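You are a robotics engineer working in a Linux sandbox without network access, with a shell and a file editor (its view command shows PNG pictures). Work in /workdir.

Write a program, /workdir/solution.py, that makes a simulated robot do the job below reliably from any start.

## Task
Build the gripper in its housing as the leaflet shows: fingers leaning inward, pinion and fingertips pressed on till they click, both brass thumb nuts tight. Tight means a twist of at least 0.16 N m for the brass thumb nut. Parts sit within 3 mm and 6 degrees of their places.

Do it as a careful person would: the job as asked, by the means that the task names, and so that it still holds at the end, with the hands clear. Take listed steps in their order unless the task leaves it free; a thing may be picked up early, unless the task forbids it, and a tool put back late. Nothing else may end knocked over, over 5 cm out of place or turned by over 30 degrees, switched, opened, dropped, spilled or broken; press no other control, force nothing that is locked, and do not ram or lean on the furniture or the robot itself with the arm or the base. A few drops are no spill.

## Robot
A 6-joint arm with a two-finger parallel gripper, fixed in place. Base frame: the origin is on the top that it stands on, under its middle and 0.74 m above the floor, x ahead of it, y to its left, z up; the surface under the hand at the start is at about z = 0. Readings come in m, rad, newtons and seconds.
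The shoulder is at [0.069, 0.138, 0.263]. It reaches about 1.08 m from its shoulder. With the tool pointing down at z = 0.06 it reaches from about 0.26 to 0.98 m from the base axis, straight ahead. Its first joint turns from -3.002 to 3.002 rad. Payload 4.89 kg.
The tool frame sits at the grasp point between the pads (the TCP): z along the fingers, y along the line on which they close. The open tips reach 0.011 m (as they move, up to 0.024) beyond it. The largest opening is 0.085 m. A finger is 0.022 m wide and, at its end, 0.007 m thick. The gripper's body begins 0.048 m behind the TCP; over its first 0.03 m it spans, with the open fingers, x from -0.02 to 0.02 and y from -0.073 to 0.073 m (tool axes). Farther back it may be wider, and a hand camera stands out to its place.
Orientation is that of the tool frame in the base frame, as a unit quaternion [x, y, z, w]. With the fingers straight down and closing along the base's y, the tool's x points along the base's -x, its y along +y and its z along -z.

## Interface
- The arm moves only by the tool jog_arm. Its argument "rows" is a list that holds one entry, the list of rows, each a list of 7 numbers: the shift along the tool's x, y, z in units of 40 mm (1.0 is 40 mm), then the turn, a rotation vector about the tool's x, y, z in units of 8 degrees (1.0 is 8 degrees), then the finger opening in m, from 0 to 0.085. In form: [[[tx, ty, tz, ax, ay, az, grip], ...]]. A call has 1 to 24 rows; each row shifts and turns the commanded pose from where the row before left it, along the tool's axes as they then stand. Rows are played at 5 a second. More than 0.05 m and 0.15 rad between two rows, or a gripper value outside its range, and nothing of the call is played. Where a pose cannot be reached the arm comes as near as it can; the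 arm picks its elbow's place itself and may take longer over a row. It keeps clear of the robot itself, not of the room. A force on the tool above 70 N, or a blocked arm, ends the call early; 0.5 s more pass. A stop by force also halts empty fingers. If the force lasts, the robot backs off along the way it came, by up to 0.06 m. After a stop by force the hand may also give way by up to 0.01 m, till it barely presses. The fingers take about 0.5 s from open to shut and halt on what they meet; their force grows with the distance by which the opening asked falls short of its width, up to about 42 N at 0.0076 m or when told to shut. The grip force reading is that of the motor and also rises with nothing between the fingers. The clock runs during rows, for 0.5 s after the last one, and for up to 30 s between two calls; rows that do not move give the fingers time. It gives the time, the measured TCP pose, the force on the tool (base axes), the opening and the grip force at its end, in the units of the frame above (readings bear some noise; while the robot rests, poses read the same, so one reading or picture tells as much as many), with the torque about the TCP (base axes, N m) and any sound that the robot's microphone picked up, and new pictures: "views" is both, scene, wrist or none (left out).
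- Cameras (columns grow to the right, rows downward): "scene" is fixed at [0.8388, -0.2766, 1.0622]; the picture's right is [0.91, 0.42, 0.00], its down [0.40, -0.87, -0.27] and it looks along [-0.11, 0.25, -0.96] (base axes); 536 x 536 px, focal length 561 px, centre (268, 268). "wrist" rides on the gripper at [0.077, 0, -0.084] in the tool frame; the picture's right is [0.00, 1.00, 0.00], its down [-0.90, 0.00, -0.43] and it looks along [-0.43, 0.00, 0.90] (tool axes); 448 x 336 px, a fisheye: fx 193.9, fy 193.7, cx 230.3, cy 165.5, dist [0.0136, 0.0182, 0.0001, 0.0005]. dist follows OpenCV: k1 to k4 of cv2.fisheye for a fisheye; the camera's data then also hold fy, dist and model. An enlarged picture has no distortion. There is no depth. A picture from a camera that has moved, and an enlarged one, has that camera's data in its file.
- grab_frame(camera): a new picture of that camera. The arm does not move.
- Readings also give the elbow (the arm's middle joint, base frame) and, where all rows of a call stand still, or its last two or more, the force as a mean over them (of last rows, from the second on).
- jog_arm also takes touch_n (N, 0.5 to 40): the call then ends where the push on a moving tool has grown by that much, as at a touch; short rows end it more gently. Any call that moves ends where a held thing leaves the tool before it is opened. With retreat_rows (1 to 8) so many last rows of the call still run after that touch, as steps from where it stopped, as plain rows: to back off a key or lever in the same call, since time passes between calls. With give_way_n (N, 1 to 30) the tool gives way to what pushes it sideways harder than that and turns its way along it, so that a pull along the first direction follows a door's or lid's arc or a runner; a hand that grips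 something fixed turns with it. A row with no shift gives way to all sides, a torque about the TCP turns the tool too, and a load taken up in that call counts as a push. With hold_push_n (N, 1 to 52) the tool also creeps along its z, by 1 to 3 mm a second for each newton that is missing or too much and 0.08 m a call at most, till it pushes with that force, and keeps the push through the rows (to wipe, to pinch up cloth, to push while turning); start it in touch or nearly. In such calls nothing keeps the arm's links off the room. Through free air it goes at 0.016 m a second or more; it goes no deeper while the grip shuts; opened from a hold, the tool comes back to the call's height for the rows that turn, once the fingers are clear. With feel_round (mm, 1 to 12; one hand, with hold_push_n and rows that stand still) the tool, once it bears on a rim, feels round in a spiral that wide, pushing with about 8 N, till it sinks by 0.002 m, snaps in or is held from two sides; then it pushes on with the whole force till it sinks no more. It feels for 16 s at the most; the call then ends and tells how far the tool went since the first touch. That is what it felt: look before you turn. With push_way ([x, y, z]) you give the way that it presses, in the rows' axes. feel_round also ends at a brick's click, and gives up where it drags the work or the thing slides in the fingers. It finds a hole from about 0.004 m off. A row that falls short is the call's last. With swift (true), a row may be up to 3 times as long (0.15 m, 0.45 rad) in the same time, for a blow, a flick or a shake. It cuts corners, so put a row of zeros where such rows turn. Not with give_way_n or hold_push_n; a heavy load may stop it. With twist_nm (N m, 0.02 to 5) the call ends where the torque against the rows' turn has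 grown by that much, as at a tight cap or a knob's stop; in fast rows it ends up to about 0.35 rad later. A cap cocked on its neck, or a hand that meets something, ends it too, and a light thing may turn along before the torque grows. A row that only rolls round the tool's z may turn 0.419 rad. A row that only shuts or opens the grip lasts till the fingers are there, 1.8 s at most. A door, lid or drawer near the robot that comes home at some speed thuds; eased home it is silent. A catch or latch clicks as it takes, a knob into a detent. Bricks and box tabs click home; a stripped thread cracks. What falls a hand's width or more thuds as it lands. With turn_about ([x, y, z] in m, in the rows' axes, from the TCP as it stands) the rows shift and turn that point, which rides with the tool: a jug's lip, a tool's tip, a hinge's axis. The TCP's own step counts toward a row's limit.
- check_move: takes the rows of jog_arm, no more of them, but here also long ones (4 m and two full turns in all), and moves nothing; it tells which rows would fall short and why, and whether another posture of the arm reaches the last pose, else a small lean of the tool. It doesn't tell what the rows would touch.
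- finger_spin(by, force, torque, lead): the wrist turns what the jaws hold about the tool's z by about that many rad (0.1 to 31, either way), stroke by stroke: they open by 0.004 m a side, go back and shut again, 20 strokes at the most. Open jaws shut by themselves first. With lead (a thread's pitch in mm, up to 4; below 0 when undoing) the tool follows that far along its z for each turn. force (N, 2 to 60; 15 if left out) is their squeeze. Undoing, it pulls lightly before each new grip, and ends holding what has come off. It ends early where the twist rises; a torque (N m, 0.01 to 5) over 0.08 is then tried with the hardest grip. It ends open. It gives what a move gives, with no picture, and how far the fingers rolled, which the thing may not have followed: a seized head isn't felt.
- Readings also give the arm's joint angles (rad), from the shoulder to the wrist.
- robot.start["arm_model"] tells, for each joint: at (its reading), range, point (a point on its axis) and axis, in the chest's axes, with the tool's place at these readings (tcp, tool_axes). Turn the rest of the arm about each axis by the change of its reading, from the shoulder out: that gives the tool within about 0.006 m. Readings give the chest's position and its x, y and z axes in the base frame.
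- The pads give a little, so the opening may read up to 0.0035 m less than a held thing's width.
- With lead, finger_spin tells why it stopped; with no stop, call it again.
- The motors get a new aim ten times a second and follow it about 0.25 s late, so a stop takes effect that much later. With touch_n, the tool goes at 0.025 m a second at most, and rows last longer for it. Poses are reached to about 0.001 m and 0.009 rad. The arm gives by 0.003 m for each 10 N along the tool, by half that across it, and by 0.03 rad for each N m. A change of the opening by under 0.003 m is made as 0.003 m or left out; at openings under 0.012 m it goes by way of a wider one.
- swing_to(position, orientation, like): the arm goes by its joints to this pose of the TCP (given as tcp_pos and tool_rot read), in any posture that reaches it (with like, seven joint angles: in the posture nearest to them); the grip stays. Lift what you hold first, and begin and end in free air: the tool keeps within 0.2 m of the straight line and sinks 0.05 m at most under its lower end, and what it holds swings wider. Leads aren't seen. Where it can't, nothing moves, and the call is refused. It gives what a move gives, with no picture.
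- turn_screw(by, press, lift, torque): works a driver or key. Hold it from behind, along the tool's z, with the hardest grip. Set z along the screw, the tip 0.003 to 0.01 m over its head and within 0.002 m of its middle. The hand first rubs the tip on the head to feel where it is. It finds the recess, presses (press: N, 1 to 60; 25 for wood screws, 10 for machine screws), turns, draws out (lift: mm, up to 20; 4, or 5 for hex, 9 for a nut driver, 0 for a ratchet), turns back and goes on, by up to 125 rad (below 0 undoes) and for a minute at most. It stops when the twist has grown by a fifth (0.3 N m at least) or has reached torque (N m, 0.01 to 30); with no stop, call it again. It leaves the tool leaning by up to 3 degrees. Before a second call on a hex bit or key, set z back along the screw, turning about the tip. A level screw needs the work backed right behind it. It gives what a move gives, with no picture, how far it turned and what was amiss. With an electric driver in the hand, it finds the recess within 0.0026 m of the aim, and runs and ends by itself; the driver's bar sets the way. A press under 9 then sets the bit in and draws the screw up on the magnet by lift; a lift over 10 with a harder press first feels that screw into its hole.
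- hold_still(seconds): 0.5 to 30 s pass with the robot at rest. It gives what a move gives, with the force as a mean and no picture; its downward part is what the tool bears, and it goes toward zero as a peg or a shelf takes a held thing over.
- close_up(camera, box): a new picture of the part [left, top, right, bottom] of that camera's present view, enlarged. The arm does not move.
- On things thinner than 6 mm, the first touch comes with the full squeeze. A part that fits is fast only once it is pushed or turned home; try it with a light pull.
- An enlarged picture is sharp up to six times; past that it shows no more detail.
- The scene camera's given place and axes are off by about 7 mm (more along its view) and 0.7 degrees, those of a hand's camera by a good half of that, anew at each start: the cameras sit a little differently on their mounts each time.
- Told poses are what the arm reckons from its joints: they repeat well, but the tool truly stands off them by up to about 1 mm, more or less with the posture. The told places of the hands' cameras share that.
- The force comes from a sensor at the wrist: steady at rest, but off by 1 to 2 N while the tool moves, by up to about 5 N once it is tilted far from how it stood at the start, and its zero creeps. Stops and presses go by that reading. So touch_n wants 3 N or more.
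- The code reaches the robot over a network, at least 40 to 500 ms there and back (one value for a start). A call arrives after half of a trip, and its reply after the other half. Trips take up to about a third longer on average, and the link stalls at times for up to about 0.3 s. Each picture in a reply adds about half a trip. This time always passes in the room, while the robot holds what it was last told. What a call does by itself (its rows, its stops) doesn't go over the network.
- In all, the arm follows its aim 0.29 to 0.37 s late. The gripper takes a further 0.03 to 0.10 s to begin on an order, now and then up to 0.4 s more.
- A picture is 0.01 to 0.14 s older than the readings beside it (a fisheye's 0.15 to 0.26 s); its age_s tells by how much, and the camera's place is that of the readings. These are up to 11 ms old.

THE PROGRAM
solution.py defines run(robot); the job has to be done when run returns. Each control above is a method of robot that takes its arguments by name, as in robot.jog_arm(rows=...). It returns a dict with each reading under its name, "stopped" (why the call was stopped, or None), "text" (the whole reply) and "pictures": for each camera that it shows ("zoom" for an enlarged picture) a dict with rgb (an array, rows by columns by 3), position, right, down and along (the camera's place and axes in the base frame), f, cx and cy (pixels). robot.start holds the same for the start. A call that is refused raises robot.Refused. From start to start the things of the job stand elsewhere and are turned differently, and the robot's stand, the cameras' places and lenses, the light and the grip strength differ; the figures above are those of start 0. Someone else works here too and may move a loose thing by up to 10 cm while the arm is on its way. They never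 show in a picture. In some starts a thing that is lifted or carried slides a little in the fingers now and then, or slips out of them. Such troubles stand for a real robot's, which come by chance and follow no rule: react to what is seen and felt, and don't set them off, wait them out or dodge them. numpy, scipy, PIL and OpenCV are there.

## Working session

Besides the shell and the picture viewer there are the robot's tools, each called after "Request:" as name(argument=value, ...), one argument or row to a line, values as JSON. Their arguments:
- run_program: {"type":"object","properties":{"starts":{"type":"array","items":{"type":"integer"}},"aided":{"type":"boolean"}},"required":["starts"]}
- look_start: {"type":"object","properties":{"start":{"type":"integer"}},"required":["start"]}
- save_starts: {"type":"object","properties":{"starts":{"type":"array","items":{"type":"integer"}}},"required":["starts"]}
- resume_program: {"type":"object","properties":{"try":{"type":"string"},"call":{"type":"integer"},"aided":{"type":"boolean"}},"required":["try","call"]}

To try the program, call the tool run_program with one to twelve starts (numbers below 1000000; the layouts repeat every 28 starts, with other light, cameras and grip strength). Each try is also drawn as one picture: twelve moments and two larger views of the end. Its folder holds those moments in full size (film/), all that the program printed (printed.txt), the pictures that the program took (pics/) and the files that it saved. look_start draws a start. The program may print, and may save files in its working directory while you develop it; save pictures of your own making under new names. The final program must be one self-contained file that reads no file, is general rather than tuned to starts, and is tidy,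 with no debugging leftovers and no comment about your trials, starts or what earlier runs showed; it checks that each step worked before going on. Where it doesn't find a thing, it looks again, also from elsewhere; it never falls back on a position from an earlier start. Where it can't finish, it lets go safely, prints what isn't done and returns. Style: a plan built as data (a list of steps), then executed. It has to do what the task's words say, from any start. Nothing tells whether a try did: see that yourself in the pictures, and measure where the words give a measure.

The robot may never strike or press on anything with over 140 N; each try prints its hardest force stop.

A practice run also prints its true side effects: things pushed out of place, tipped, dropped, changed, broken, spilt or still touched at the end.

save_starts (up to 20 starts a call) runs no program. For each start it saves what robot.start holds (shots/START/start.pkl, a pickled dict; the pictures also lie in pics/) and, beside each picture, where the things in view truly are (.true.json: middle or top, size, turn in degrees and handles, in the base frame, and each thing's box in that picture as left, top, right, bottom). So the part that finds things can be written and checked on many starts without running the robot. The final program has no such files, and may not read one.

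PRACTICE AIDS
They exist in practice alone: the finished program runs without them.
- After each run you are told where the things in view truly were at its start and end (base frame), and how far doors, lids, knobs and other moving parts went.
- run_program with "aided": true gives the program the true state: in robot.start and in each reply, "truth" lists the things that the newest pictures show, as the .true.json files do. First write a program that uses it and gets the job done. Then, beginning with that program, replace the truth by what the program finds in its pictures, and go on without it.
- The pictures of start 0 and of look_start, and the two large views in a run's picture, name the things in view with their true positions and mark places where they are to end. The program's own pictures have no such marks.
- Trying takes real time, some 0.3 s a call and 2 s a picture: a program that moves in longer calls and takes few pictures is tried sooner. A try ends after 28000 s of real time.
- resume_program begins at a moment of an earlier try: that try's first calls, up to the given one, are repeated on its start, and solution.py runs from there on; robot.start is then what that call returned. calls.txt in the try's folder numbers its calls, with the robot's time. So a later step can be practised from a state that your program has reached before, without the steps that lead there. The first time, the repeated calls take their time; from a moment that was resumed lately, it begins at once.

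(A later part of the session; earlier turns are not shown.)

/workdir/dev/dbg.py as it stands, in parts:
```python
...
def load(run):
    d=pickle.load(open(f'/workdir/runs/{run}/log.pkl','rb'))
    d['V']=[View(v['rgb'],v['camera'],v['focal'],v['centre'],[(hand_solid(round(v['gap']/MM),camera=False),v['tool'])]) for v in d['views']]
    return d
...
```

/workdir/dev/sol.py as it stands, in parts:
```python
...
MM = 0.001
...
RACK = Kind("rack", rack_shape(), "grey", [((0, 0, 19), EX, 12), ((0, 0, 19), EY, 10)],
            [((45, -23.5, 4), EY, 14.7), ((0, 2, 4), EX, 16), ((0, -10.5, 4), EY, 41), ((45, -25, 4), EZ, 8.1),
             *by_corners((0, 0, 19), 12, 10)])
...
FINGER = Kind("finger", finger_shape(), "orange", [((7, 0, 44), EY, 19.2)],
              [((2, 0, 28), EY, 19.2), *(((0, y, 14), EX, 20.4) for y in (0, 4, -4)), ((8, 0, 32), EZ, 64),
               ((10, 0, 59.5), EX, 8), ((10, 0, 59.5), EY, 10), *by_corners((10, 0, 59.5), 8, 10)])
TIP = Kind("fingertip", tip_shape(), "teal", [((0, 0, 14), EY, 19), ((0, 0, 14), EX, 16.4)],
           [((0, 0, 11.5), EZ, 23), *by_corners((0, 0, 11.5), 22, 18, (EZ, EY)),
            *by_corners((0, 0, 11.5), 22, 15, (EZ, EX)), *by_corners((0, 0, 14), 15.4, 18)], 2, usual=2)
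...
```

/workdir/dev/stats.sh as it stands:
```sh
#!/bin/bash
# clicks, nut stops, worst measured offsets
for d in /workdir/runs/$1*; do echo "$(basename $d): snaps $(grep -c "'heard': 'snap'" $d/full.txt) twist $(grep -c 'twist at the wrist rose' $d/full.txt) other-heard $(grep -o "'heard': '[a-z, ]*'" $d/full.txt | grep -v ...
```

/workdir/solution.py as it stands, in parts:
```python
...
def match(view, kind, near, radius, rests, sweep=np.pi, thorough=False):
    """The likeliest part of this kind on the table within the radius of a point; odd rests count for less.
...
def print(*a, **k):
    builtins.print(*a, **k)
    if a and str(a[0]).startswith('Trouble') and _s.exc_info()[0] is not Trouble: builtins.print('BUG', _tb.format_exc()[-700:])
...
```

Request:
run_program(
  starts=[128,129,130,131,132,133,134,135,136,137],
)

```text
start 128: the program ran to its end; ended at 1324 s after 504 calls; force stops 0; side effects: none; picture: runs/065_start128/film.png
truly, at the start (base frame, m): servo middle [0.099, 0.593, 0.022], turned -9.0 degrees; toothed rack middle [0.181, 0.845, 0.016], turned 38.0 degrees; gripper finger middle [0.173, 0.686, 0.032], turned -20.0 degrees; toothed rack middle [0.09, 0.505, 0.016], turned -76.0 degrees; gripper finger middle [0.351, 0.697, 0.032], turned -132.0 degrees; cover plate middle [0.323, 0.821, 0.009], turned -53.0 degrees; pinion middle [0.111, 0.65, 0.005], turned 174.0 degrees; fingertip middle [0.222, 0.457, 0.008], turned 49.0 degrees; fingertip middle [0.239, 0.937, 0.008], turned 139.0 degrees; brass thumb nut middle [0.197, 0.398, 0.007], turned 136.0 degrees; brass thumb nut middle [0.325, 0.486, 0.007], turned -69.0 degrees
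truly, at the end (base frame, m): toothed rack middle [0.29, 0.621, 0.086], turned 90.0 degrees; gripper finger middle [0.279, 0.59, 0.11], turned 90.0 degrees; toothed rack middle [0.27, 0.66, 0.086], turned -90.0 degrees; gripper finger middle [0.28, 0.69, 0.11], turned -90.0 degrees; cover plate middle [0.279, 0.64, 0.089], turned -90.0 degrees; fingertip middle [0.28, 0.683, 0.146], turned -90.0 degrees; fingertip middle [0.279, 0.597, 0.146], turned 91.0 degrees; brass thumb nut middle [0.326, 0.64, 0.091], turned 112.0 degrees; brass thumb nut middle [0.234, 0.64, 0.091], turned -71.0 degrees; leaflet middle [0.556, 0.589, 0.133], turned -88.0 degrees
   SLID [-0.73 -0.11 -0.48  0.    0.   -0.05] q 0.65 gap 40.0 pic 27
Trouble: the arm stopped on its way: stopped in row 4: the held thing left the tool; the commanded pose is now the measured one.
   SLID [-0.72 -0.08 -0.49 -0.    0.    0.  ] q 0.69 gap 22.4 pic 99
Trouble: the arm stopped on its way: stopped in row 11: the held thing left the tool; the commanded pose is now the measured one.
   SLID [-4.85  0.02  4.4  -0.01 -8.16 -0.09] q 0.93 gap 18.7 pic 179
   SLID [ 0.67 -0.01  0.48 -0.    0.    0.  ] q 0.79 gap 18.7 pic 206
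 done 11

start 129: the program ran to its end; ended at 1139 s after 451 calls; force stops 0; side effects: none; picture: runs/065_start129/film.png
truly, at the start (base frame, m): servo middle [0.521, 0.216, 0.022], turned -93.0 degrees; toothed rack middle [0.631, 0.459, 0.016], turned -123.0 degrees; gripper finger middle [0.776, 0.456, 0.032], turned -48.0 degrees; toothed rack middle [0.53, 0.398, 0.016], turned 119.0 degrees; gripper finger middle [0.728, 0.297, 0.032], turned -130.0 degrees; cover plate middle [0.452, 0.111, 0.009], turned -42.0 degrees; pinion middle [0.674, 0.224, 0.005], turned -20.0 degrees; fingertip middle [0.938, 0.362, 0.008], turned 66.0 degrees; fingertip middle [0.811, 0.42, 0.008], turned -6.0 degrees; brass thumb nut middle [0.609, 0.201, 0.007], turned -129.0 degrees; brass thumb nut middle [0.549, 0.28, 0.007], turned 71.0 degrees; leaflet middle [0.399, -0.3, 0.133], turned -135.0 degrees; lobed disc middle [0.375, -0.021, 0.01], turned -123.0 degrees; leaflet middle [0.784, 0.088, 0.133], turned -135.0 degrees; roller middle [0.316, 0.054, 0.008], turned -135.0 degrees; roller middle [0.284, 0.023, 0.008], turned -135.0 degrees
truly, at the end (base frame, m): servo middle [0.644, 0.318, 0.054], turned -136.0 degrees; toothed rack middle [0.644, 0.303, 0.086], turned 44.0 degrees; gripper finger middle [0.686, 0.36, 0.11], turned -135.0 degrees; toothed rack middle [0.658, 0.346, 0.086], turned -135.0 degrees; gripper finger middle [0.615, 0.29, 0.11], turned 44.0 degrees; cover plate middle [0.651, 0.325, 0.089], turned 45.0 degrees; fingertip middle [0.682, 0.355, 0.146], turned -135.0 degrees; fingertip middle [0.62, 0.294, 0.146], turned -135.0 degrees; brass thumb nut middle [0.618, 0.358, 0.091], turned -165.0 degrees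; brass thumb nut middle [0.683, 0.293, 0.091], turned 32.0 degrees; leaflet middle [0.784, 0.088, 0.133], turned -135.0 degrees
 done 11

start 130: the program ran to its end; ended at 1175 s after 446 calls; force stops 0; side effects: none; picture: runs/065_start130/film.png
truly, at the start (base frame, m): servo middle [0.707, -0.436, 0.022], turned -98.0 degrees; toothed rack middle [0.616, -0.507, 0.016], turned 92.0 degrees; gripper finger middle [0.677, -0.174, 0.032], turned -75.0 degrees; toothed rack middle [0.788, -0.487, 0.016], turned 141.0 degrees; gripper finger middle [0.618, -0.241, 0.032], turned 24.0 degrees; cover plate middle [1.011, -0.418, 0.009], turned 19.0 degrees; pinion middle [0.469, -0.153, 0.005], turned -73.0 degrees; fingertip middle [0.809, -0.218, 0.008], turned -83.0 degrees; fingertip middle [0.523, -0.249, 0.008], turned 13.0 degrees; brass thumb nut middle [0.924, -0.548, 0.007], turned -143.0 degrees; brass thumb nut middle [0.624, -0.609, 0.007], turned -4.0 degrees
truly, at the end (base frame, m): servo middle [0.742, -0.347, 0.054], turned -45.0 degrees; toothed rack middle [0.714, -0.334, 0.086], turned -45.0 degrees; gripper finger middle [0.771, -0.375, 0.11], turned 135.0 degrees; toothed rack middle [0.757, -0.347, 0.086], turned 136.0 degrees; gripper finger middle [0.7, -0.305, 0.11], turned -45.0 degrees; cover plate middle [0.735, -0.339, 0.089], turned -45.0 degrees; fingertip middle [0.705, -0.309, 0.146], turned 135.0 degrees; fingertip middle [0.766, -0.37, 0.146], turned 135.0 degrees; brass thumb nut middle [0.768, -0.307, 0.091], turned 175.0 degrees; brass thumb nut middle [0.703, -0.372, 0.091], turned -1.0 degrees; leaflet middle [0.889, -0.113, 0.133], turned -46.0 degrees; roller middle [0.926, -0.658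, 0.008], turned -45.0 degrees; roller middle [0.974, -0.642, 0.008], turned -45.0 degrees; roller middle [0.958, -0.689, 0.008], turned -45.0 degrees
 done 11

start 131: the program ran to its end; ended at 1157 s after 443 calls; force stops 0; side effects: none; picture: runs/065_start131/film.png
truly, at the start (base frame, m): servo middle [0.463, -0.336, 0.022], turned -162.0 degrees; toothed rack middle [0.535, -0.491, 0.016], turned -94.0 degrees; gripper finger middle [0.563, -0.248, 0.032], turned 95.0 degrees; toothed rack middle [0.636, -0.535, 0.016], turned 143.0 degrees; gripper finger middle [0.657, -0.215, 0.032], turned -49.0 degrees; cover plate middle [0.768, -0.465, 0.009], turned 36.0 degrees; pinion middle [0.51, -0.173, 0.005], turned -111.0 degrees; fingertip middle [0.802, -0.354, 0.008], turned 31.0 degrees; fingertip middle [0.588, -0.428, 0.008], turned 156.0 degrees; brass thumb nut middle [0.782, -0.627, 0.007], turned -2.0 degrees; brass thumb nut middle [0.946, -0.513, 0.007], turned 27.0 degrees
truly, at the end (base frame, m): servo middle [0.672, -0.346, 0.054], turned -44.0 degrees; toothed rack middle [0.644, -0.333, 0.086], turned -45.0 degrees; gripper finger middle [0.699, -0.373, 0.11], turned 135.0 degrees; toothed rack middle [0.685, -0.345, 0.086], turned 135.0 degrees; gripper finger middle [0.63, -0.304, 0.11], turned -45.0 degrees; cover plate middle [0.664, -0.34, 0.089], turned -45.0 degrees; fingertip middle [0.634, -0.309, 0.146], turned 135.0 degrees; fingertip middle [0.694, -0.369, 0.146], turned 135.0 degrees; brass thumb nut middle [0.632, -0.372, 0.091], turned -10.0 degrees; brass thumb nut middle [0.697, -0.307, 0.091], turned 16.0 degrees; leaflet middle [0.837, -0.126, 0.133], turned -49.0 degrees; roller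 middle [0.856, -0.658, 0.008], turned -45.0 degrees; roller middle [0.904, -0.642, 0.008], turned -45.0 degrees; roller middle [0.887, -0.689, 0.008], turned -45.0 degrees
   SLID [-1.29  0.04  0.07  0.   -5.19 -0.05] q 0.93 gap 12.0 pic 56
 done 11

start 132: the program ran to its end; ended at 1328 s after 466 calls; force stops 0; side effects: none; picture: runs/065_start132/film.png
truly, at the start (base frame, m): servo middle [0.723, -0.178, 0.022], turned -95.0 degrees; toothed rack middle [0.497, -0.463, 0.016], turned 167.0 degrees; gripper finger middle [0.599, -0.422, 0.032], turned -62.0 degrees; toothed rack middle [0.78, -0.46, 0.016], turned 81.0 degrees; gripper finger middle [0.5, -0.23, 0.032], turned -70.0 degrees; cover plate middle [0.94, -0.534, 0.009], turned 177.0 degrees; pinion middle [0.489, -0.1, 0.005], turned 170.0 degrees; fingertip middle [0.947, -0.368, 0.008], turned -57.0 degrees; fingertip middle [0.605, -0.219, 0.008], turned -122.0 degrees; brass thumb nut middle [0.835, -0.355, 0.007], turned 19.0 degrees; brass thumb nut middle [0.749, -0.65, 0.007], turned -98.0 degrees
truly, at the end (base frame, m): servo middle [0.742, -0.346, 0.054], turned -46.0 degrees; toothed rack middle [0.714, -0.332, 0.086], turned -45.0 degrees; gripper finger middle [0.771, -0.374, 0.11], turned 135.0 degrees; toothed rack middle [0.757, -0.346, 0.086], turned 136.0 degrees; gripper finger middle [0.7, -0.303, 0.11], turned -45.0 degrees; cover plate middle [0.735, -0.339, 0.089], turned 135.0 degrees; fingertip middle [0.705, -0.308, 0.146], turned 135.0 degrees; fingertip middle [0.767, -0.37, 0.146], turned 135.0 degrees; brass thumb nut middle [0.703, -0.372, 0.091], turned -61.0 degrees; brass thumb nut middle [0.768, -0.307, 0.091],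 turned -84.0 degrees; leaflet middle [0.895, -0.125, 0.133], turned -46.0 degrees; roller middle [0.926, -0.658, 0.008], turned -45.0 degrees; roller middle [0.974, -0.642, 0.008], turned -45.0 degrees; roller middle [0.958, -0.689, 0.008], turned -45.0 degrees
   SLID [-0.53  0.12 -0.63 -0.   -0.    0.01] q 0.79 gap 12.1 pic 65
   SLID [ 0.74  0.02  0.47 -0.   -0.   -0.  ] q 0.83 gap 19.3 pic 148
 done 11

start 133: the program ran to its end; ended at 1313 s after 440 calls; force stops 0; side effects: none; picture: runs/065_start133/film.png
truly, at the start (base frame, m): servo middle [0.054, 0.711, 0.022], turned -69.0 degrees; toothed rack middle [0.337, 0.377, 0.016], turned 40.0 degrees; gripper finger middle [0.12, 0.766, 0.032], turned -142.0 degrees; toothed rack middle [0.343, 0.647, 0.016], turned 99.0 degrees; gripper finger middle [0.127, 0.56, 0.032], turned -63.0 degrees; cover plate middle [0.224, 0.53, 0.009], turned -117.0 degrees; pinion middle [0.029, 0.557, 0.005], turned -48.0 degrees; fingertip middle [0.18, 0.608, 0.008], turned -83.0 degrees; fingertip middle [0.366, 0.791, 0.008], turned -133.0 degrees; brass thumb nut middle [-0.017, 0.459, 0.007], turned 36.0 degrees; brass thumb nut middle [0.155, 0.658, 0.007], turned -5.0 degrees; lobed disc middle [0.28, 0.25, 0.01], turned -78.0 degrees; roller middle [0.185, 0.307, 0.008], turned -90.0 degrees; roller middle [0.185, 0.262, 0.008], turned -90.0 degrees; roller middle [0.14, 0.33, 0.008], turned -90.0 degrees; roller middle [0.185, 0.217, 0.008], turned -90.0 degrees
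truly, at the end (base frame, m): servo middle [0.23, 0.68, 0.054], turned -91.0 degrees; toothed rack middle [0.22, 0.71, 0.086], turned -90.0 degrees; gripper finger middle [0.229, 0.64, 0.11], turned 89.0 degrees; toothed rack middle [0.24, 0.67, 0.086], turned 90.0 degrees; gripper finger middle [0.231, 0.74, 0.11], turned -90.0 degrees; cover plate middle [0.23, 0.69, 0.089], turned -90.0 degrees; fingertip middle [0.231, 0.734, 0.146], turned -90.0 degrees; fingertip middle [0.229, 0.647, 0.146], turned -90.0 degrees; brass thumb nut middle [0.184, 0.69, 0.091], turned -4.0 degrees; brass thumb nut middle [0.276, 0.69, 0.091], turned 50.0 degrees; leaflet middle [0.507, 0.686, 0.133], turned -87.0 degrees
Trouble: the rack is not where it was.
 done 11
BUG NoneType: None

start 134: the program ran to its end; ended at 1214 s after 514 calls; force stops 0; side effects: none; picture: runs/065_start134/film.png
truly, at the start (base frame, m): servo middle [0.229, -0.595, 0.022], turned 66.0 degrees; toothed rack middle [0.506, -0.872, 0.016], turned 9.0 degrees; gripper finger middle [0.479, -0.736, 0.032], turned -131.0 degrees; toothed rack middle [0.456, -0.654, 0.016], turned 157.0 degrees; gripper finger middle [0.41, -0.582, 0.032], turned 51.0 degrees; cover plate middle [0.631, -0.642, 0.009], turned -96.0 degrees; pinion middle [0.306, -0.427, 0.005], turned 175.0 degrees; fingertip middle [0.565, -0.467, 0.008], turned -141.0 degrees; fingertip middle [0.331, -0.607, 0.008], turned -69.0 degrees; brass thumb nut middle [0.533, -0.751, 0.007], turned -43.0 degrees; brass thumb nut middle [0.755, -0.734, 0.007], turned -147.0 degrees; leaflet middle [0.707, -0.389, 0.133], turned -46.0 degrees
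truly, at the end (base frame, m): servo middle [0.531, -0.559, 0.054], turned -45.0 degrees; toothed rack middle [0.545, -0.557, 0.086], turned 135.0 degrees; gripper finger middle [0.558, -0.586, 0.11], turned 136.0 degrees; toothed rack middle [0.503, -0.545, 0.086], turned -45.0 degrees; gripper finger middle [0.49, -0.516, 0.11], turned -45.0 degrees; cover plate middle [0.523, -0.552, 0.089], turned -45.0 degrees; fingertip middle [0.554, -0.581, 0.146], turned 135.0 degrees; fingertip middle [0.495, -0.521, 0.146], turned 135.0 degrees; brass thumb nut middle [0.556, -0.519, 0.091], turned -84.0 degrees; brass thumb nut middle [0.491, -0.584, 0.091], turned 176.0 degrees; leaflet middle [0.707, -0.389, 0.133], turned -46.0 degrees; roller middle [0.714, -0.87, 0.008], turned -45.0 degrees; roller middle [0.762, -0.854, 0.008], turned -45.0 degrees; roller middle [0.746, -0.902, 0.008], turned -45.0 degrees
   SLID [-1.08  0.   -0.81 -0.    0.01  0.04] q 0.75 gap 39.2 pic 41
Trouble: the arm stopped on its way: stopped in row 5: the held thing left the tool; the commanded pose is now the measured one.
   SLID [ 1.47 -0.03  3.27  0.    2.59 -0.  ] q 0.89 gap 18.7 pic 158
   SLID [-1.92  0.06  0.98  0.01 -1.17 -0.01] q 0.95 gap 18.4 pic 194
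   SLID [-3.06 -0.    2.07 -0.    1.85  0.02] q 0.94 gap 18.4 pic 200
 done 11

start 135: the program ran to its end; ended at 1104 s after 447 calls; force stops 0; side effects: none; picture: runs/065_start135/film.png
truly, at the start (base frame, m): servo middle [0.58, -0.267, 0.022], turned 171.0 degrees; toothed rack middle [0.894, -0.258, 0.016], turned 148.0 degrees; gripper finger middle [0.52, -0.213, 0.032], turned -58.0 degrees; toothed rack middle [1.008, -0.419, 0.016], turned -128.0 degrees; gripper finger middle [0.672, -0.252, 0.032], turned 14.0 degrees; cover plate middle [0.86, -0.123, 0.009], turned 159.0 degrees; pinion middle [0.715, -0.049, 0.005], turned -155.0 degrees; fingertip middle [0.606, -0.133, 0.008], turned 13.0 degrees; fingertip middle [0.45, -0.142, 0.008], turned -68.0 degrees; brass thumb nut middle [0.665, -0.307, 0.007], turned -75.0 degrees; brass thumb nut middle [0.959, 0.007, 0.007], turned -47.0 degrees
truly, at the end (base frame, m): servo middle [0.72, -0.17, 0.054], turned 0.0 degrees; toothed rack middle [0.691, -0.181, 0.086], turned 0.0 degrees; gripper finger middle [0.662, -0.171, 0.11], turned -2.0 degrees; toothed rack middle [0.73, -0.16, 0.086], turned 180.0 degrees; gripper finger middle [0.761, -0.171, 0.11], turned 180.0 degrees; cover plate middle [0.71, -0.17, 0.089], turned 180.0 degrees; fingertip middle [0.668, -0.171, 0.146], turned 180.0 degrees; fingertip middle [0.754, -0.171, 0.145], turned -180.0 degrees; brass thumb nut middle [0.71, -0.216, 0.091], turned -58.0 degrees; brass thumb nut middle [0.71, -0.124, 0.091], turned -73.0 degrees; leaflet middle [0.627, 0.096, 0.133], turned 0.0 degrees; roller middle [1.07, -0.26, 0.008], turned 0.0 degrees; roller middle [1.093, -0.215, 0.008], turned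 0.0 degrees; roller middle [1.115, -0.26, 0.008], turned 0.0 degrees
 done 11

start 136: the program ran to its end; ended at 1142 s after 444 calls; force stops 0; side effects: none; picture: runs/065_start136/film.png
truly, at the start (base frame, m): servo middle [0.8, -0.027, 0.022], turned -19.0 degrees; toothed rack middle [0.725, -0.11, 0.016], turned 2.0 degrees; gripper finger middle [0.586, -0.096, 0.032], turned -44.0 degrees; toothed rack middle [0.939, -0.007, 0.016], turned 151.0 degrees; gripper finger middle [0.836, 0.167, 0.032], turned 84.0 degrees; cover plate middle [0.954, 0.115, 0.009], turned -145.0 degrees; pinion middle [0.621, 0.153, 0.005], turned -27.0 degrees; fingertip middle [0.837, 0.032, 0.008], turned 43.0 degrees; fingertip middle [0.635, -0.003, 0.008], turned -142.0 degrees; brass thumb nut middle [1.045, -0.098, 0.007], turned -50.0 degrees; brass thumb nut middle [0.8, -0.161, 0.007], turned 50.0 degrees
truly, at the end (base frame, m): servo middle [0.77, 0.08, 0.054], turned 0.0 degrees; toothed rack middle [0.779, 0.09, 0.086], turned 180.0 degrees; gripper finger middle [0.711, 0.08, 0.11], turned 0.0 degrees; toothed rack middle [0.741, 0.069, 0.086], turned 0.0 degrees; gripper finger middle [0.809, 0.079, 0.11], turned -179.0 degrees; cover plate middle [0.76, 0.079, 0.089], turned -180.0 degrees; fingertip middle [0.717, 0.08, 0.145], turned 180.0 degrees; fingertip middle [0.802, 0.079, 0.146], turned 180.0 degrees; brass thumb nut middle [0.76, 0.126, 0.091], turned -24.0 degrees; brass thumb nut middle [0.76, 0.034, 0.091], turned 54.0 degrees; leaflet middle [0.783, 0.353, 0.133], turned 1.0 degrees; roller middle [1.12, -0.01, 0.008], turned 0.0 degrees; roller middle [1.143, 0.035, 0.008], turned 0.0 degrees; roller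 middle [1.165, -0.01, 0.008], turned 0.0 degrees
 done 11

start 137: the program ran to its end; ended at 1294 s after 518 calls; force stops 0; side effects: none; picture: runs/065_start137/film.png
truly, at the start (base frame, m): servo middle [0.541, -0.549, 0.022], turned 114.0 degrees; toothed rack middle [0.477, -0.488, 0.016], turned 171.0 degrees; gripper finger middle [0.512, -0.318, 0.032], turned -154.0 degrees; toothed rack middle [0.609, -0.639, 0.016], turned 169.0 degrees; gripper finger middle [0.349, -0.351, 0.032], turned 72.0 degrees; cover plate middle [0.915, -0.548, 0.009], turned -81.0 degrees; pinion middle [0.587, -0.29, 0.005], turned -51.0 degrees; fingertip middle [0.722, -0.35, 0.008], turned 55.0 degrees; fingertip middle [0.571, -0.203, 0.008], turned -47.0 degrees; brass thumb nut middle [0.8, -0.608, 0.007], turned 42.0 degrees; brass thumb nut middle [0.68, -0.678, 0.007], turned -176.0 degrees; leaflet middle [0.736, -0.163, 0.133], turned -50.0 degrees
truly, at the end (base frame, m): servo middle [0.601, -0.417, 0.054], turned -44.0 degrees; toothed rack middle [0.614, -0.417, 0.086], turned 135.0 degrees; gripper finger middle [0.627, -0.445, 0.11], turned 136.0 degrees; toothed rack middle [0.572, -0.404, 0.086], turned -45.0 degrees; gripper finger middle [0.558, -0.375, 0.11], turned -45.0 degrees; cover plate middle [0.594, -0.41, 0.089], turned -45.0 degrees; fingertip middle [0.623, -0.441, 0.146], turned 135.0 degrees; fingertip middle [0.563, -0.379, 0.146], turned 135.0 degrees; brass thumb nut middle [0.561, -0.443, 0.091], turned 39.0 degrees; brass thumb nut middle [0.626, -0.378, 0.091], turned 174.0 degrees; leaflet middle [0.736, -0.163, 0.133], turned -50.0 degrees; roller middle [0.785, -0.728, 0.008], turned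 -45.0 degrees; roller middle [0.833, -0.713, 0.008], turned -45.0 degrees; roller middle [0.817, -0.76, 0.008], turned -45.0 degrees
   SLID [ 0.67  0.09  0.53  0.   -0.   -0.05] q 0.76 gap 12.0 pic 73
   SLID [ 0.77  0.02  0.53 -0.    0.    0.  ] q 0.79 gap 20.8 pic 125
 done 11
```

```bash
cd /workdir; dev/stats.sh 065; diff <(sed -n '/the robot.s body/,/^def line/p' runs/052_start80/solution.py) <(sed -n '/the robot.s body/,/^def line/p' solution.py) | head -50; cat > dev/offs.py <<'EOF'
import glob,re,sys,numpy as np
np.set_printoptions(precision=1,suppress=True,linewidth=170)
R={}
for f in sorted(sum((glob.glob(f'/workdir/runs/{p}*/full.txt') for p in sys.argv[1:]),[])):
    last=None
    for l in open(f):
        if l.startswith('   measured'): last=[float(x) for x in re.search(r'\[(.*)\]',l).group(1).split()]
        m=re.match(r'The (.*) is in',l)
        if m: R.setdefault(m.group(1),[]).append((f.split('/')[-2],last))
for k,v in R.items():
    a=np.array([x for _,x in v]); d=np.linalg.norm(a[:,:3],axis=1); i=np.argsort(-d)[:3]
    print('%-17s n %d mean'%(k,len(a)),a.mean(0)[:3],'sd',a.std(0),'worst',[(v[j][0][4:],round(float(d[j]),1)) for j in i])
EOF
python dev/offs.py 054 056 062 063 064 065
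```

```text
065_start128: snaps 3 twist 2 other-heard  1 'heard': 'thud'  feel 2 pressedFalse 0 measured 14 minq q 0.77 took 18 q 0.57 q 0.61  inspect -> 0.62 -> 0.68  None 0 study 0
065_start129: snaps 3 twist 2 other-heard  feel 1 pressedFalse 0 measured 11 minq q 0.69 took 16 q 0.57 q 0.66  inspect -> 0.71 -> 0.75  None 0 study 0
065_start130: snaps 3 twist 2 other-heard  feel 0 pressedFalse 0 measured 11 minq q 0.75 took 16 q 0.51 q 0.62  inspect -> 0.61 -> 0.67  None 0 study 0
065_start131: snaps 3 twist 2 other-heard  feel 0 pressedFalse 0 measured 12 minq q 0.76 took 15 q 0.67 q 0.69  inspect -> 0.74 -> 0.77  None 0 study 0
065_start132: snaps 3 twist 2 other-heard  feel 1 pressedFalse 0 measured 11 minq q 0.73 took 17 q 0.63 q 0.68  inspect -> 0.62 -> 0.73  None 0 study 0
065_start133: snaps 3 twist 2 other-heard  feel 1 pressedFalse 0 measured 11 minq q 0.71 took 15 q 0.67 q 0.71  inspect -> 0.70 -> 0.72  None 1 study 0
065_start134: snaps 3 twist 2 other-heard  feel 0 pressedFalse 0 measured 13 minq q 0.72 took 17 q 0.58 q 0.64  inspect -> 0.68 -> 0.70  None 0 study 0
065_start135: snaps 3 twist 2 other-heard  feel 2 pressedFalse 0 measured 12 minq q 0.75 took 16 q 0.63 q 0.64  inspect -> 0.65 -> 0.69  None 0 study 0
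065_start136: snaps 3 twist 2 other-heard  feel 0 pressedFalse 0 measured 11 minq q 0.77 took 15 q 0.65 q 0.68  inspect -> 0.72 -> 0.72  None 0 study 0
065_start137: snaps 3 twist 2 other-heard  feel 0 pressedFalse 1 measured 13 minq q 0.73 took 18 q 0.64 q 0.65  inspect -> 0.71 -> 0.72  None 0 study 0
5a6
> MOTOR_CAP = 0.035       # each link of the wrist reaches so far back past its joint, and its radius more
77,80c78,82
<     aside = UPPER_ARM_SIDESTEP * elbow_axis
<     chain = np.array([SHOULDER + aside, elbow + aside, elbow, SHOULDER + span, bend, wrist,
<                       wrist + 0.06 * tool[:3, 2]])
<     return np.linspace(chain[:-1], chain[1:], 7).reshape(-1, 3)
---
>     aside, forearm_end = UPPER_ARM_SIDESTEP * elbow_axis, SHOULDER + span
>     links = [(SHOULDER + aside, elbow + aside), (elbow + aside, elbow), (elbow, forearm_end),
>              (forearm_end - MOTOR_CAP * elbow_axis, bend), (bend - MOTOR_CAP * outward, wrist),
>              (wrist - MOTOR_CAP * tool[:3, 2], wrist + 0.06 * tool[:3, 2])]
>     return np.linspace(*zip(*links), 7).reshape(-1, 3)
servo             n 32 mean [0.  0.  0.3] sd [0.3 0.3 0.4 0.2 0.2 0.3] worst [('start119', 1.5), ('start134', 1.1), ('start131', 1.1)]
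pinion            n 32 mean [ 0.  -0.   0.5] sd [0.4 0.4 0.3 0.2 0.2 0.2] worst [('start86', 1.7), ('start124', 1.5), ('start105', 1.0)]
first rack        n 32 mean [0.3 0.5 0.4] sd [0.5 0.5 0.2 0.2 0.1 0.2] worst [('start100', 1.6), ('start111', 1.4), ('start110', 1.3)]
second rack       n 31 mean [-0.3  0.2  0.2] sd [0.6 0.4 0.2 0.2 0.1 0.2] worst [('start135', 1.4), ('start130', 1.3), ('start126', 1.3)]
cover plate       n 31 mean [-0.1 -0.1  0.2] sd [0.3 0.4 0.2 0.2 0.2 0.2] worst [('start128', 0.8), ('start123', 0.8), ('start105', 0.8)]
first thumb nut   n 31 mean [-0.   0.1  0.5] sd [0.1 0.1 0.3 0.  0.  0.2] worst [('start135', 1.2), ('start112', 0.9), ('start118', 0.9)]
second thumb nut  n 31 mean [-0.1  0.   0.5] sd [0.1 0.1 0.2 0.  0.  0.2] worst [('start132', 1.0), ('start129', 0.9), ('start119', 0.8)]
first finger      n 31 mean [ 0.2  0.4 -0.2] sd [0.6 0.7 0.3 0.2 0.2 0.3] worst [('start116', 2.0), ('start134', 1.6), ('start125', 1.6)]
second finger     n 31 mean [-0.6  0.2 -0.2] sd [0.8 0.5 0.4 0.2 0.3 0.2] worst [('start129', 1.9), ('start127', 1.7), ('start112', 1.7)]
first fingertip   n 31 mean [ 0.2 -0.1  0. ] sd [0.6 0.7 0.5 0.2 0.2 0.3] worst [('start110', 1.7), ('start122', 1.7), ('start111', 1.7)]
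second fingertip  n 30 mean [ 0.5 -0.1  0.1] sd [0.7 0.6 0.9 0.2 0.2 0.4] worst [('start137', 2.3), ('start113', 2.3), ('start131', 2.1)]
```

```bash
cd /workdir && cat > /tmp/fin.py <<'EOF'
import numpy as np
np.set_printoptions(precision=1,suppress=True,linewidth=170)
# start: yaw, nuts, racks, fingers, tips (mm)
D={113:(-45,697,-307,632,-372, 686,-346,644,-333, 699,-374,630,-304, 635,-308,695,-369),
115:(0,760,-166,760,-74, 779,-110,741,-131, 809,-121,711,-120, 803,-121,717,-120),
120:(0,710,-16,710,76, 730,41,691,19, 661,29,761,30, 667,29,754,30),
121:(-45,561,-443,626,-378, 573,-404,615,-417, 559,-375,629,-446, 625,-441,563,-380),
122:(-45,697,-307,632,-372, 686,-346,644,-333, 701,-374,631,-305, 696,-370,635,-309),
123:(-45,561,-513,626,-448, 573,-475,615,-488, 629,-516,559,-446, 625,-512,564,-451),
124:(0,760,-166,760,-74, 741,-130,780,-110, 810,-120,711,-120, 804,-120,717,-120),
125:(-45,420,-584,485,-519, 432,-546,473,-559, 418,-518,487,-587, 422,-522,483,-583),
126:(-45,632,-372,697,-307, 644,-334,687,-346, 700,-374,630,-305, 634,-309,696,-370),
128:(-90,326,640,234,640, 290,621,270,660, 279,590,280,690, 280,683,279,597),
129:(-135,618,358,683,293, 644,303,658,346, 686,360,615,290, 682,355,620,294),
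130:(-45,768,-307,703,-372, 714,-334,757,-347, 771,-375,700,-305, 705,-309,766,-370),
131:(-45,632,-372,697,-307, 644,-333,685,-345, 699,-373,630,-304, 634,-309,694,-369),
132:(-45,703,-372,768,-307, 714,-332,757,-346, 771,-374,700,-303, 705,-308,767,-370),
133:(-90,184,690,276,690, 220,710,240,670, 229,640,231,740, 231,734,229,647),
134:(-45,556,-519,491,-584, 545,-557,503,-545, 558,-586,490,-516, 554,-581,495,-521),
135:(0,710,-216,710,-124, 691,-181,730,-160, 662,-171,761,-171, 668,-171,754,-171),
136:(0,760,126,760,34, 779,90,741,69, 711,80,809,79, 717,80,802,79),
137:(-45,561,-443,626,-378, 614,-417,572,-404, 627,-445,558,-375, 623,-441,563,-379)}
A=[]
for s,v in D.items():
    y=np.radians(v[0]); R=np.array([[np.cos(y),np.sin(y)],[-np.sin(y),np.cos(y)]]); p=np.array(v[1:],float).reshape(-1,2); c=p[:2].mean(0)
    q=(p[2:]-c)@R.T; q*=np.sign(q[:,:1]); A.append(q)
A=np.array(A).reshape(-1,3,2,2)
for i,(n,nom) in enumerate((('rack',None),('finger',None),('tip',(43,0)))):
    a=A[:,i].reshape(-1,2); m=np.array(nom) if nom else a.mean(0); d=np.linalg.norm(a-m,axis=1); print(n,'mean',a.mean(0),'sd',a.std(0),'worst',np.sort(d)[-4:])
EOF
python /tmp/fin.py; cd dev; python -c "
from dbg import *
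for k,at in ((RACK,-53),(FINGER,-53),(TIP,-43)): print(k.name, k.shape.middle/MM+(at,0,0))"; grep -o '"[a-z_]*"' ../start0/pics/000_scene.json | sort -u | tr '\n' ' '; python - <<'EOF'
import json
t=json.load(open('/workdir/shots/0/pics/000_scene.true.json')); print(t.keys()); print([k for k in t if k!='things'], t['things'][0])
EOF
```

```text
rack mean [19.5 10.3] sd [0.6 0.6] worst [1.2 1.2 1.4 1.4]
finger mean [49.4 -0.2] sd [0.8 0.7] worst [1.6 1.8 1.8 1.8]
tip mean [43.1 -0.2] sd [0.7 0.7] worst [1.4 1.4 1.5 1.9]
rack [-19.5  -10.45  16.1 ]
finger [-49.02   0.    32.05]
fingertip [-43.     0.    11.45]
"age_s" "along" "cx" "cy" "down" "f" "position" "right" dict_keys(['time_s', 'things'])
['time_s'] {'name': 'servo', 'centre': [0.835, 0.108, 0.022], 'size': [0.04, 0.02, 0.044], 'yaw': -110.0, 'tilt': 0, 'foot_top_z': [0.0, 0.044], 'box': [336, 230, 359, 256]}
```

```bash
cd /workdir; cat src/00_head.py; sed -n 1,110p src/20_kinds.py
```

```text
"""Builds the rack-and-pinion gripper of the leaflet in its housing.

Every part is known as a shape. The shapes are fitted to the edges in the
pictures: on the table, in the fingers and once put in. The job is a list of
steps (PLAN); each step fetches a part, puts it in and checks the result.
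Lengths are in metres, except in the shape tables, which are in millimetres.
"""
from contextlib import contextmanager, suppress
from copy import copy
from dataclasses import dataclass, replace
from functools import cached_property, lru_cache, partial
from itertools import batched, compress, groupby, islice, product

import cv2
import numpy as np
from numpy.lib.stride_tricks import sliding_window_view
from numpy.linalg import inv, norm
from scipy.spatial import ConvexHull, KDTree
from scipy.spatial.transform import Rotation

MM = 0.001
DEG = np.pi / 180
EX, EY, EZ = np.eye(3)


class Trouble(Exception):
    """Something did not go as it should."""


# ---------------------------------------------------------------- frames

def frame(shift=(0, 0, 0), turn=(0, 0, 0)):
    """A pose as a 4 x 4 matrix, from a shift and a rotation vector."""
    pose = np.eye(4)
    pose[:3, :3] = cv2.Rodrigues(np.array(turn, float))[0]
    pose[:3, 3] = shift
    return pose


def axes_frame(x, y, z, origin):
    pose = np.eye(4)
    pose[:3] = np.column_stack([x, y, z, origin])
    return pose


def spin(angle):
    return frame(turn=(0, 0, angle))


def raised(pose, height):
    return frame((0, 0, height)) @ pose


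def apply(pose, points):
    return np.asarray(points) @ pose[:3, :3].T + pose[:3, 3]


def turn_of(pose):
    return Rotation.from_matrix(pose[:3, :3]).as_rotvec()


def unit(vector):
    return vector / (norm(vector, axis=-1, keepdims=True) + 1e-12)


def cross(a, b):
    return np.array([a[1] * b[2] - a[2] * b[1], a[2] * b[0] - a[0] * b[2], a[0] * b[1] - a[1] * b[0]])


def swing(start, end):
    """The shortest rotation vector that takes one direction to another."""
    axis = cross(start, end)
    angle = np.arctan2(norm(axis), start @ end)
    return angle * (unit(axis) if norm(axis) > 1e-9 else EY)


def apart(a, b):
    """The distance and the angle between two poses."""
    return norm(a[:3, 3] - b[:3, 3]), norm(turn_of(inv(a) @ b))


def part_way(start, end, share):
    step = inv(start) @ end
    return start @ frame(share * step[:3, 3], share * turn_of(step))


def nudged(pose, pivot, change):
    """The pose shifted by change[:3] and turned by change[3:] about the pivot."""
    return frame(pivot + change[:3], change[3:6]) @ frame(-pivot) @ pose


@dataclass(eq=False)
class Kind:
    """A kind of part: its shape and colour, and where it can be gripped."""

    name: str
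    shape: Shape
    colour: str
    grips: list = ()        # for putting it in: (centre in mm, closing axis, width in mm)
    spare_grips: list = ()  # more of them, only for moving it to a better place
    fold: int = 1           # it looks the same this many times in a turn about its z
    usual: int = 1          # it comes in one of its first so many rests
    two_faced: bool = False  # upside down it looks the same, but does not fit
    brass_top: float = 0    # the height in mm above which it is of brass, if it is

    def __post_init__(self):
        self.twins = [spin(2 * np.pi * i / self.fold) for i in range(self.fold)]
        self.hull = ConvexHull(self.shape.corners)
        self.outmost = self.hull.points[self.hull.vertices]
        self.rests = [self.on_table(frame())]   # the poses in which it can lie on the table, upright first
        for down in np.unique(self.hull.equations[:, :3].round(4), axis=0):
            rest = self.on_table(frame(turn=swing(unit(down), -EZ)))
            if self.is_steady(rest) and not any(self.lies_like(rest, other) for other in self.rests):
                self.rests.append(rest)

    @cached_property
    def leanings(self):
        """Poses about the part's middle with every side up, some 18 degrees apart; its rests come first."""
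        poses = [frame(turn=turn_of(rest)) for rest in self.rests]
        for i in range(500):
            height = 1 - (i + 0.5) / 250
            pose = frame(turn=np.arccos(height) * EY) @ spin(2.39996 * i)
            if not any(self.lies_like(pose, other, 16 * DEG) for other in poses):
                poses.append(pose)
        return [pose @ frame(-self.shape.middle) for pose in poses]

    def on_table(self, pose):
        """The part turned as in the pose, touching the table, with its middle over the origin."""
        return frame(-np.r_[apply(pose, self.shape.middle)[:2], apply(pose, self.outmost)[:, 2].min()]) @ pose

    def is_steady(self, pose):
        corners, weight = apply(pose, self.outmost) / MM, apply(pose, self.shape.mass_centre) / MM
        base = cv2.convexHull(corners[corners[:, 2] < 0.15, :2].astype(np.float32))
        return cv2.pointPolygonTest(base, weight[:2].tolist(), True) > 0.06 * weight[2]

    def lies_like(self, pose, other, within=10 * DEG):
        return (pose @ self.twins)[:, 2, :3].dot(other[2, :3]).max() > np.cos(within)

    @lru_cache(maxsize=None)
    def tips_into(self, up):
        """For a part let go with this direction of its own up: the rest that it surely takes, and its new up."""
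        ups = (np.array(self.rests)[:, None] @ self.twins)[..., 2, :3]
        rest, twin = np.unravel_index((ups @ up).argmax(), ups.shape[:2])
        way = unit(np.linspace(ups[rest, twin], up + 0.15 * unit(up - ups[rest, twin]), 6))
        heights = (way @ (self.shape.mass_centre - self.outmost).T).max(1)
        return (rest, ups[rest, twin]) if np.diff(heights).min() > -0.05 * MM else None


@dataclass(eq=False)
class Thing:
    kind: Kind
    pose: np.ndarray
    support: float = 1.0

    @property
    def body(self):
        return self.kind.shape, self.pose

    @property
    def middle(self):
        return apply(self.pose, self.kind.shape.middle)

    @property
    def upright(self):
        return self.kind.lies_like(self.pose, self.kind.rests[0], 2 * DEG)

    def suppose_facing(self, way):
        """Where the looks do not tell, take the part's upper face to point this way."""
        if self.kind.two_faced and self.pose[:3, 2] @ way < 0:
            self.pose = self.pose @ frame(2 * self.kind.shape.middle, np.pi * EX)


def by_corners(centre, length, width, axes=(EX, EY)):
    """The two grips across the corners of a block of this length and width along two axes."""
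    return [(centre, unit(axes[1] + side * axes[0]), (length + width) / np.sqrt(2)) for side in (1, -1)]


HOUSING = Kind("housing", housing_shape(), "dark")
LEAFLET = Kind("leaflet", leaflet_shape(), "grey")
SERVO = Kind("servo", servo_shape(), "dark", [((10, 0, 31), EX, 40)],
             [((10, 0, 27), EY, 20), ((10, 0, 18), EY, 20), ((10, 0, 18), EX, 40), *by_corners((10, 0, 27), 40, 20)],
             brass_top=38)
PINION = Kind("pinion", pinion_shape(), "yellow", [((0, 0, 4.5), EX, 39.2)],
              [((x, 0, 4.5), EZ, 9) for x in (10, -10)], 18, two_faced=True)
RACK = Kind("rack", rack_shape(), "grey", [((0, 0, 19), EX, 12), ((0, 0, 19), EY, 10)],
            [((45, -23.5, 4), EY, 14.7), ((0, 2, 4), EX, 16), ((0, -10.5, 4), EY, 41), ((45, -25, 4), EZ, 8.1),
             *by_corners((0, 0, 19), 12, 10)])
COVER = Kind("cover plate", cover_shape(), "grey", [((0, 0, 11), EY, 15.6), ((0, 0, 11), EX, 25)],
             [*by_corners((0, 0, 11), 25, 15.6), *(((0, y, 2.4), EX, 51.6) for y in (0, 35, -35))], 2)
NUT = Kind("thumb nut", nut_shape(), "brass", [((0, 0, 10), EX, 21.7)],
           [((0, 0, 7.5), EX, 21.7), ((0, 0, 6.5), EZ, 13.1)], 32)
FINGER = Kind("finger", finger_shape(), "orange", [((7, 0, 44), EY, 19.2)],
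              [((2, 0, 28), EY, 19.2), *(((0, y, 14), EX, 20.4) for y in (0, 4, -4)), ((8, 0, 32), EZ, 64),
               ((10, 0, 59.5), EX, 8), ((10, 0, 59.5), EY, 10), *by_corners((10, 0, 59.5), 8, 10)])
TIP = Kind("fingertip", tip_shape(), "teal", [((0, 0, 14), EY, 19), ((0, 0, 14), EX, 16.4)],
           [((0, 0, 11.5), EZ, 23), *by_corners((0, 0, 11.5), 22, 18, (EZ, EY)),
            *by_corners((0, 0, 11.5), 22, 15, (EZ, EX)), *by_corners((0, 0, 14), 15.4, 18)], 2, usual=2)
ROLLER = Kind("roller of the next kit", Shape([rod(6.5, 0, 16)], loop(ring(3.3, 16), EZ)), "brass", fold=20)

# The bench, in the housing's frame: the wall behind it, and the room of the next kit and its leaflet.
WALL = 0.37
```

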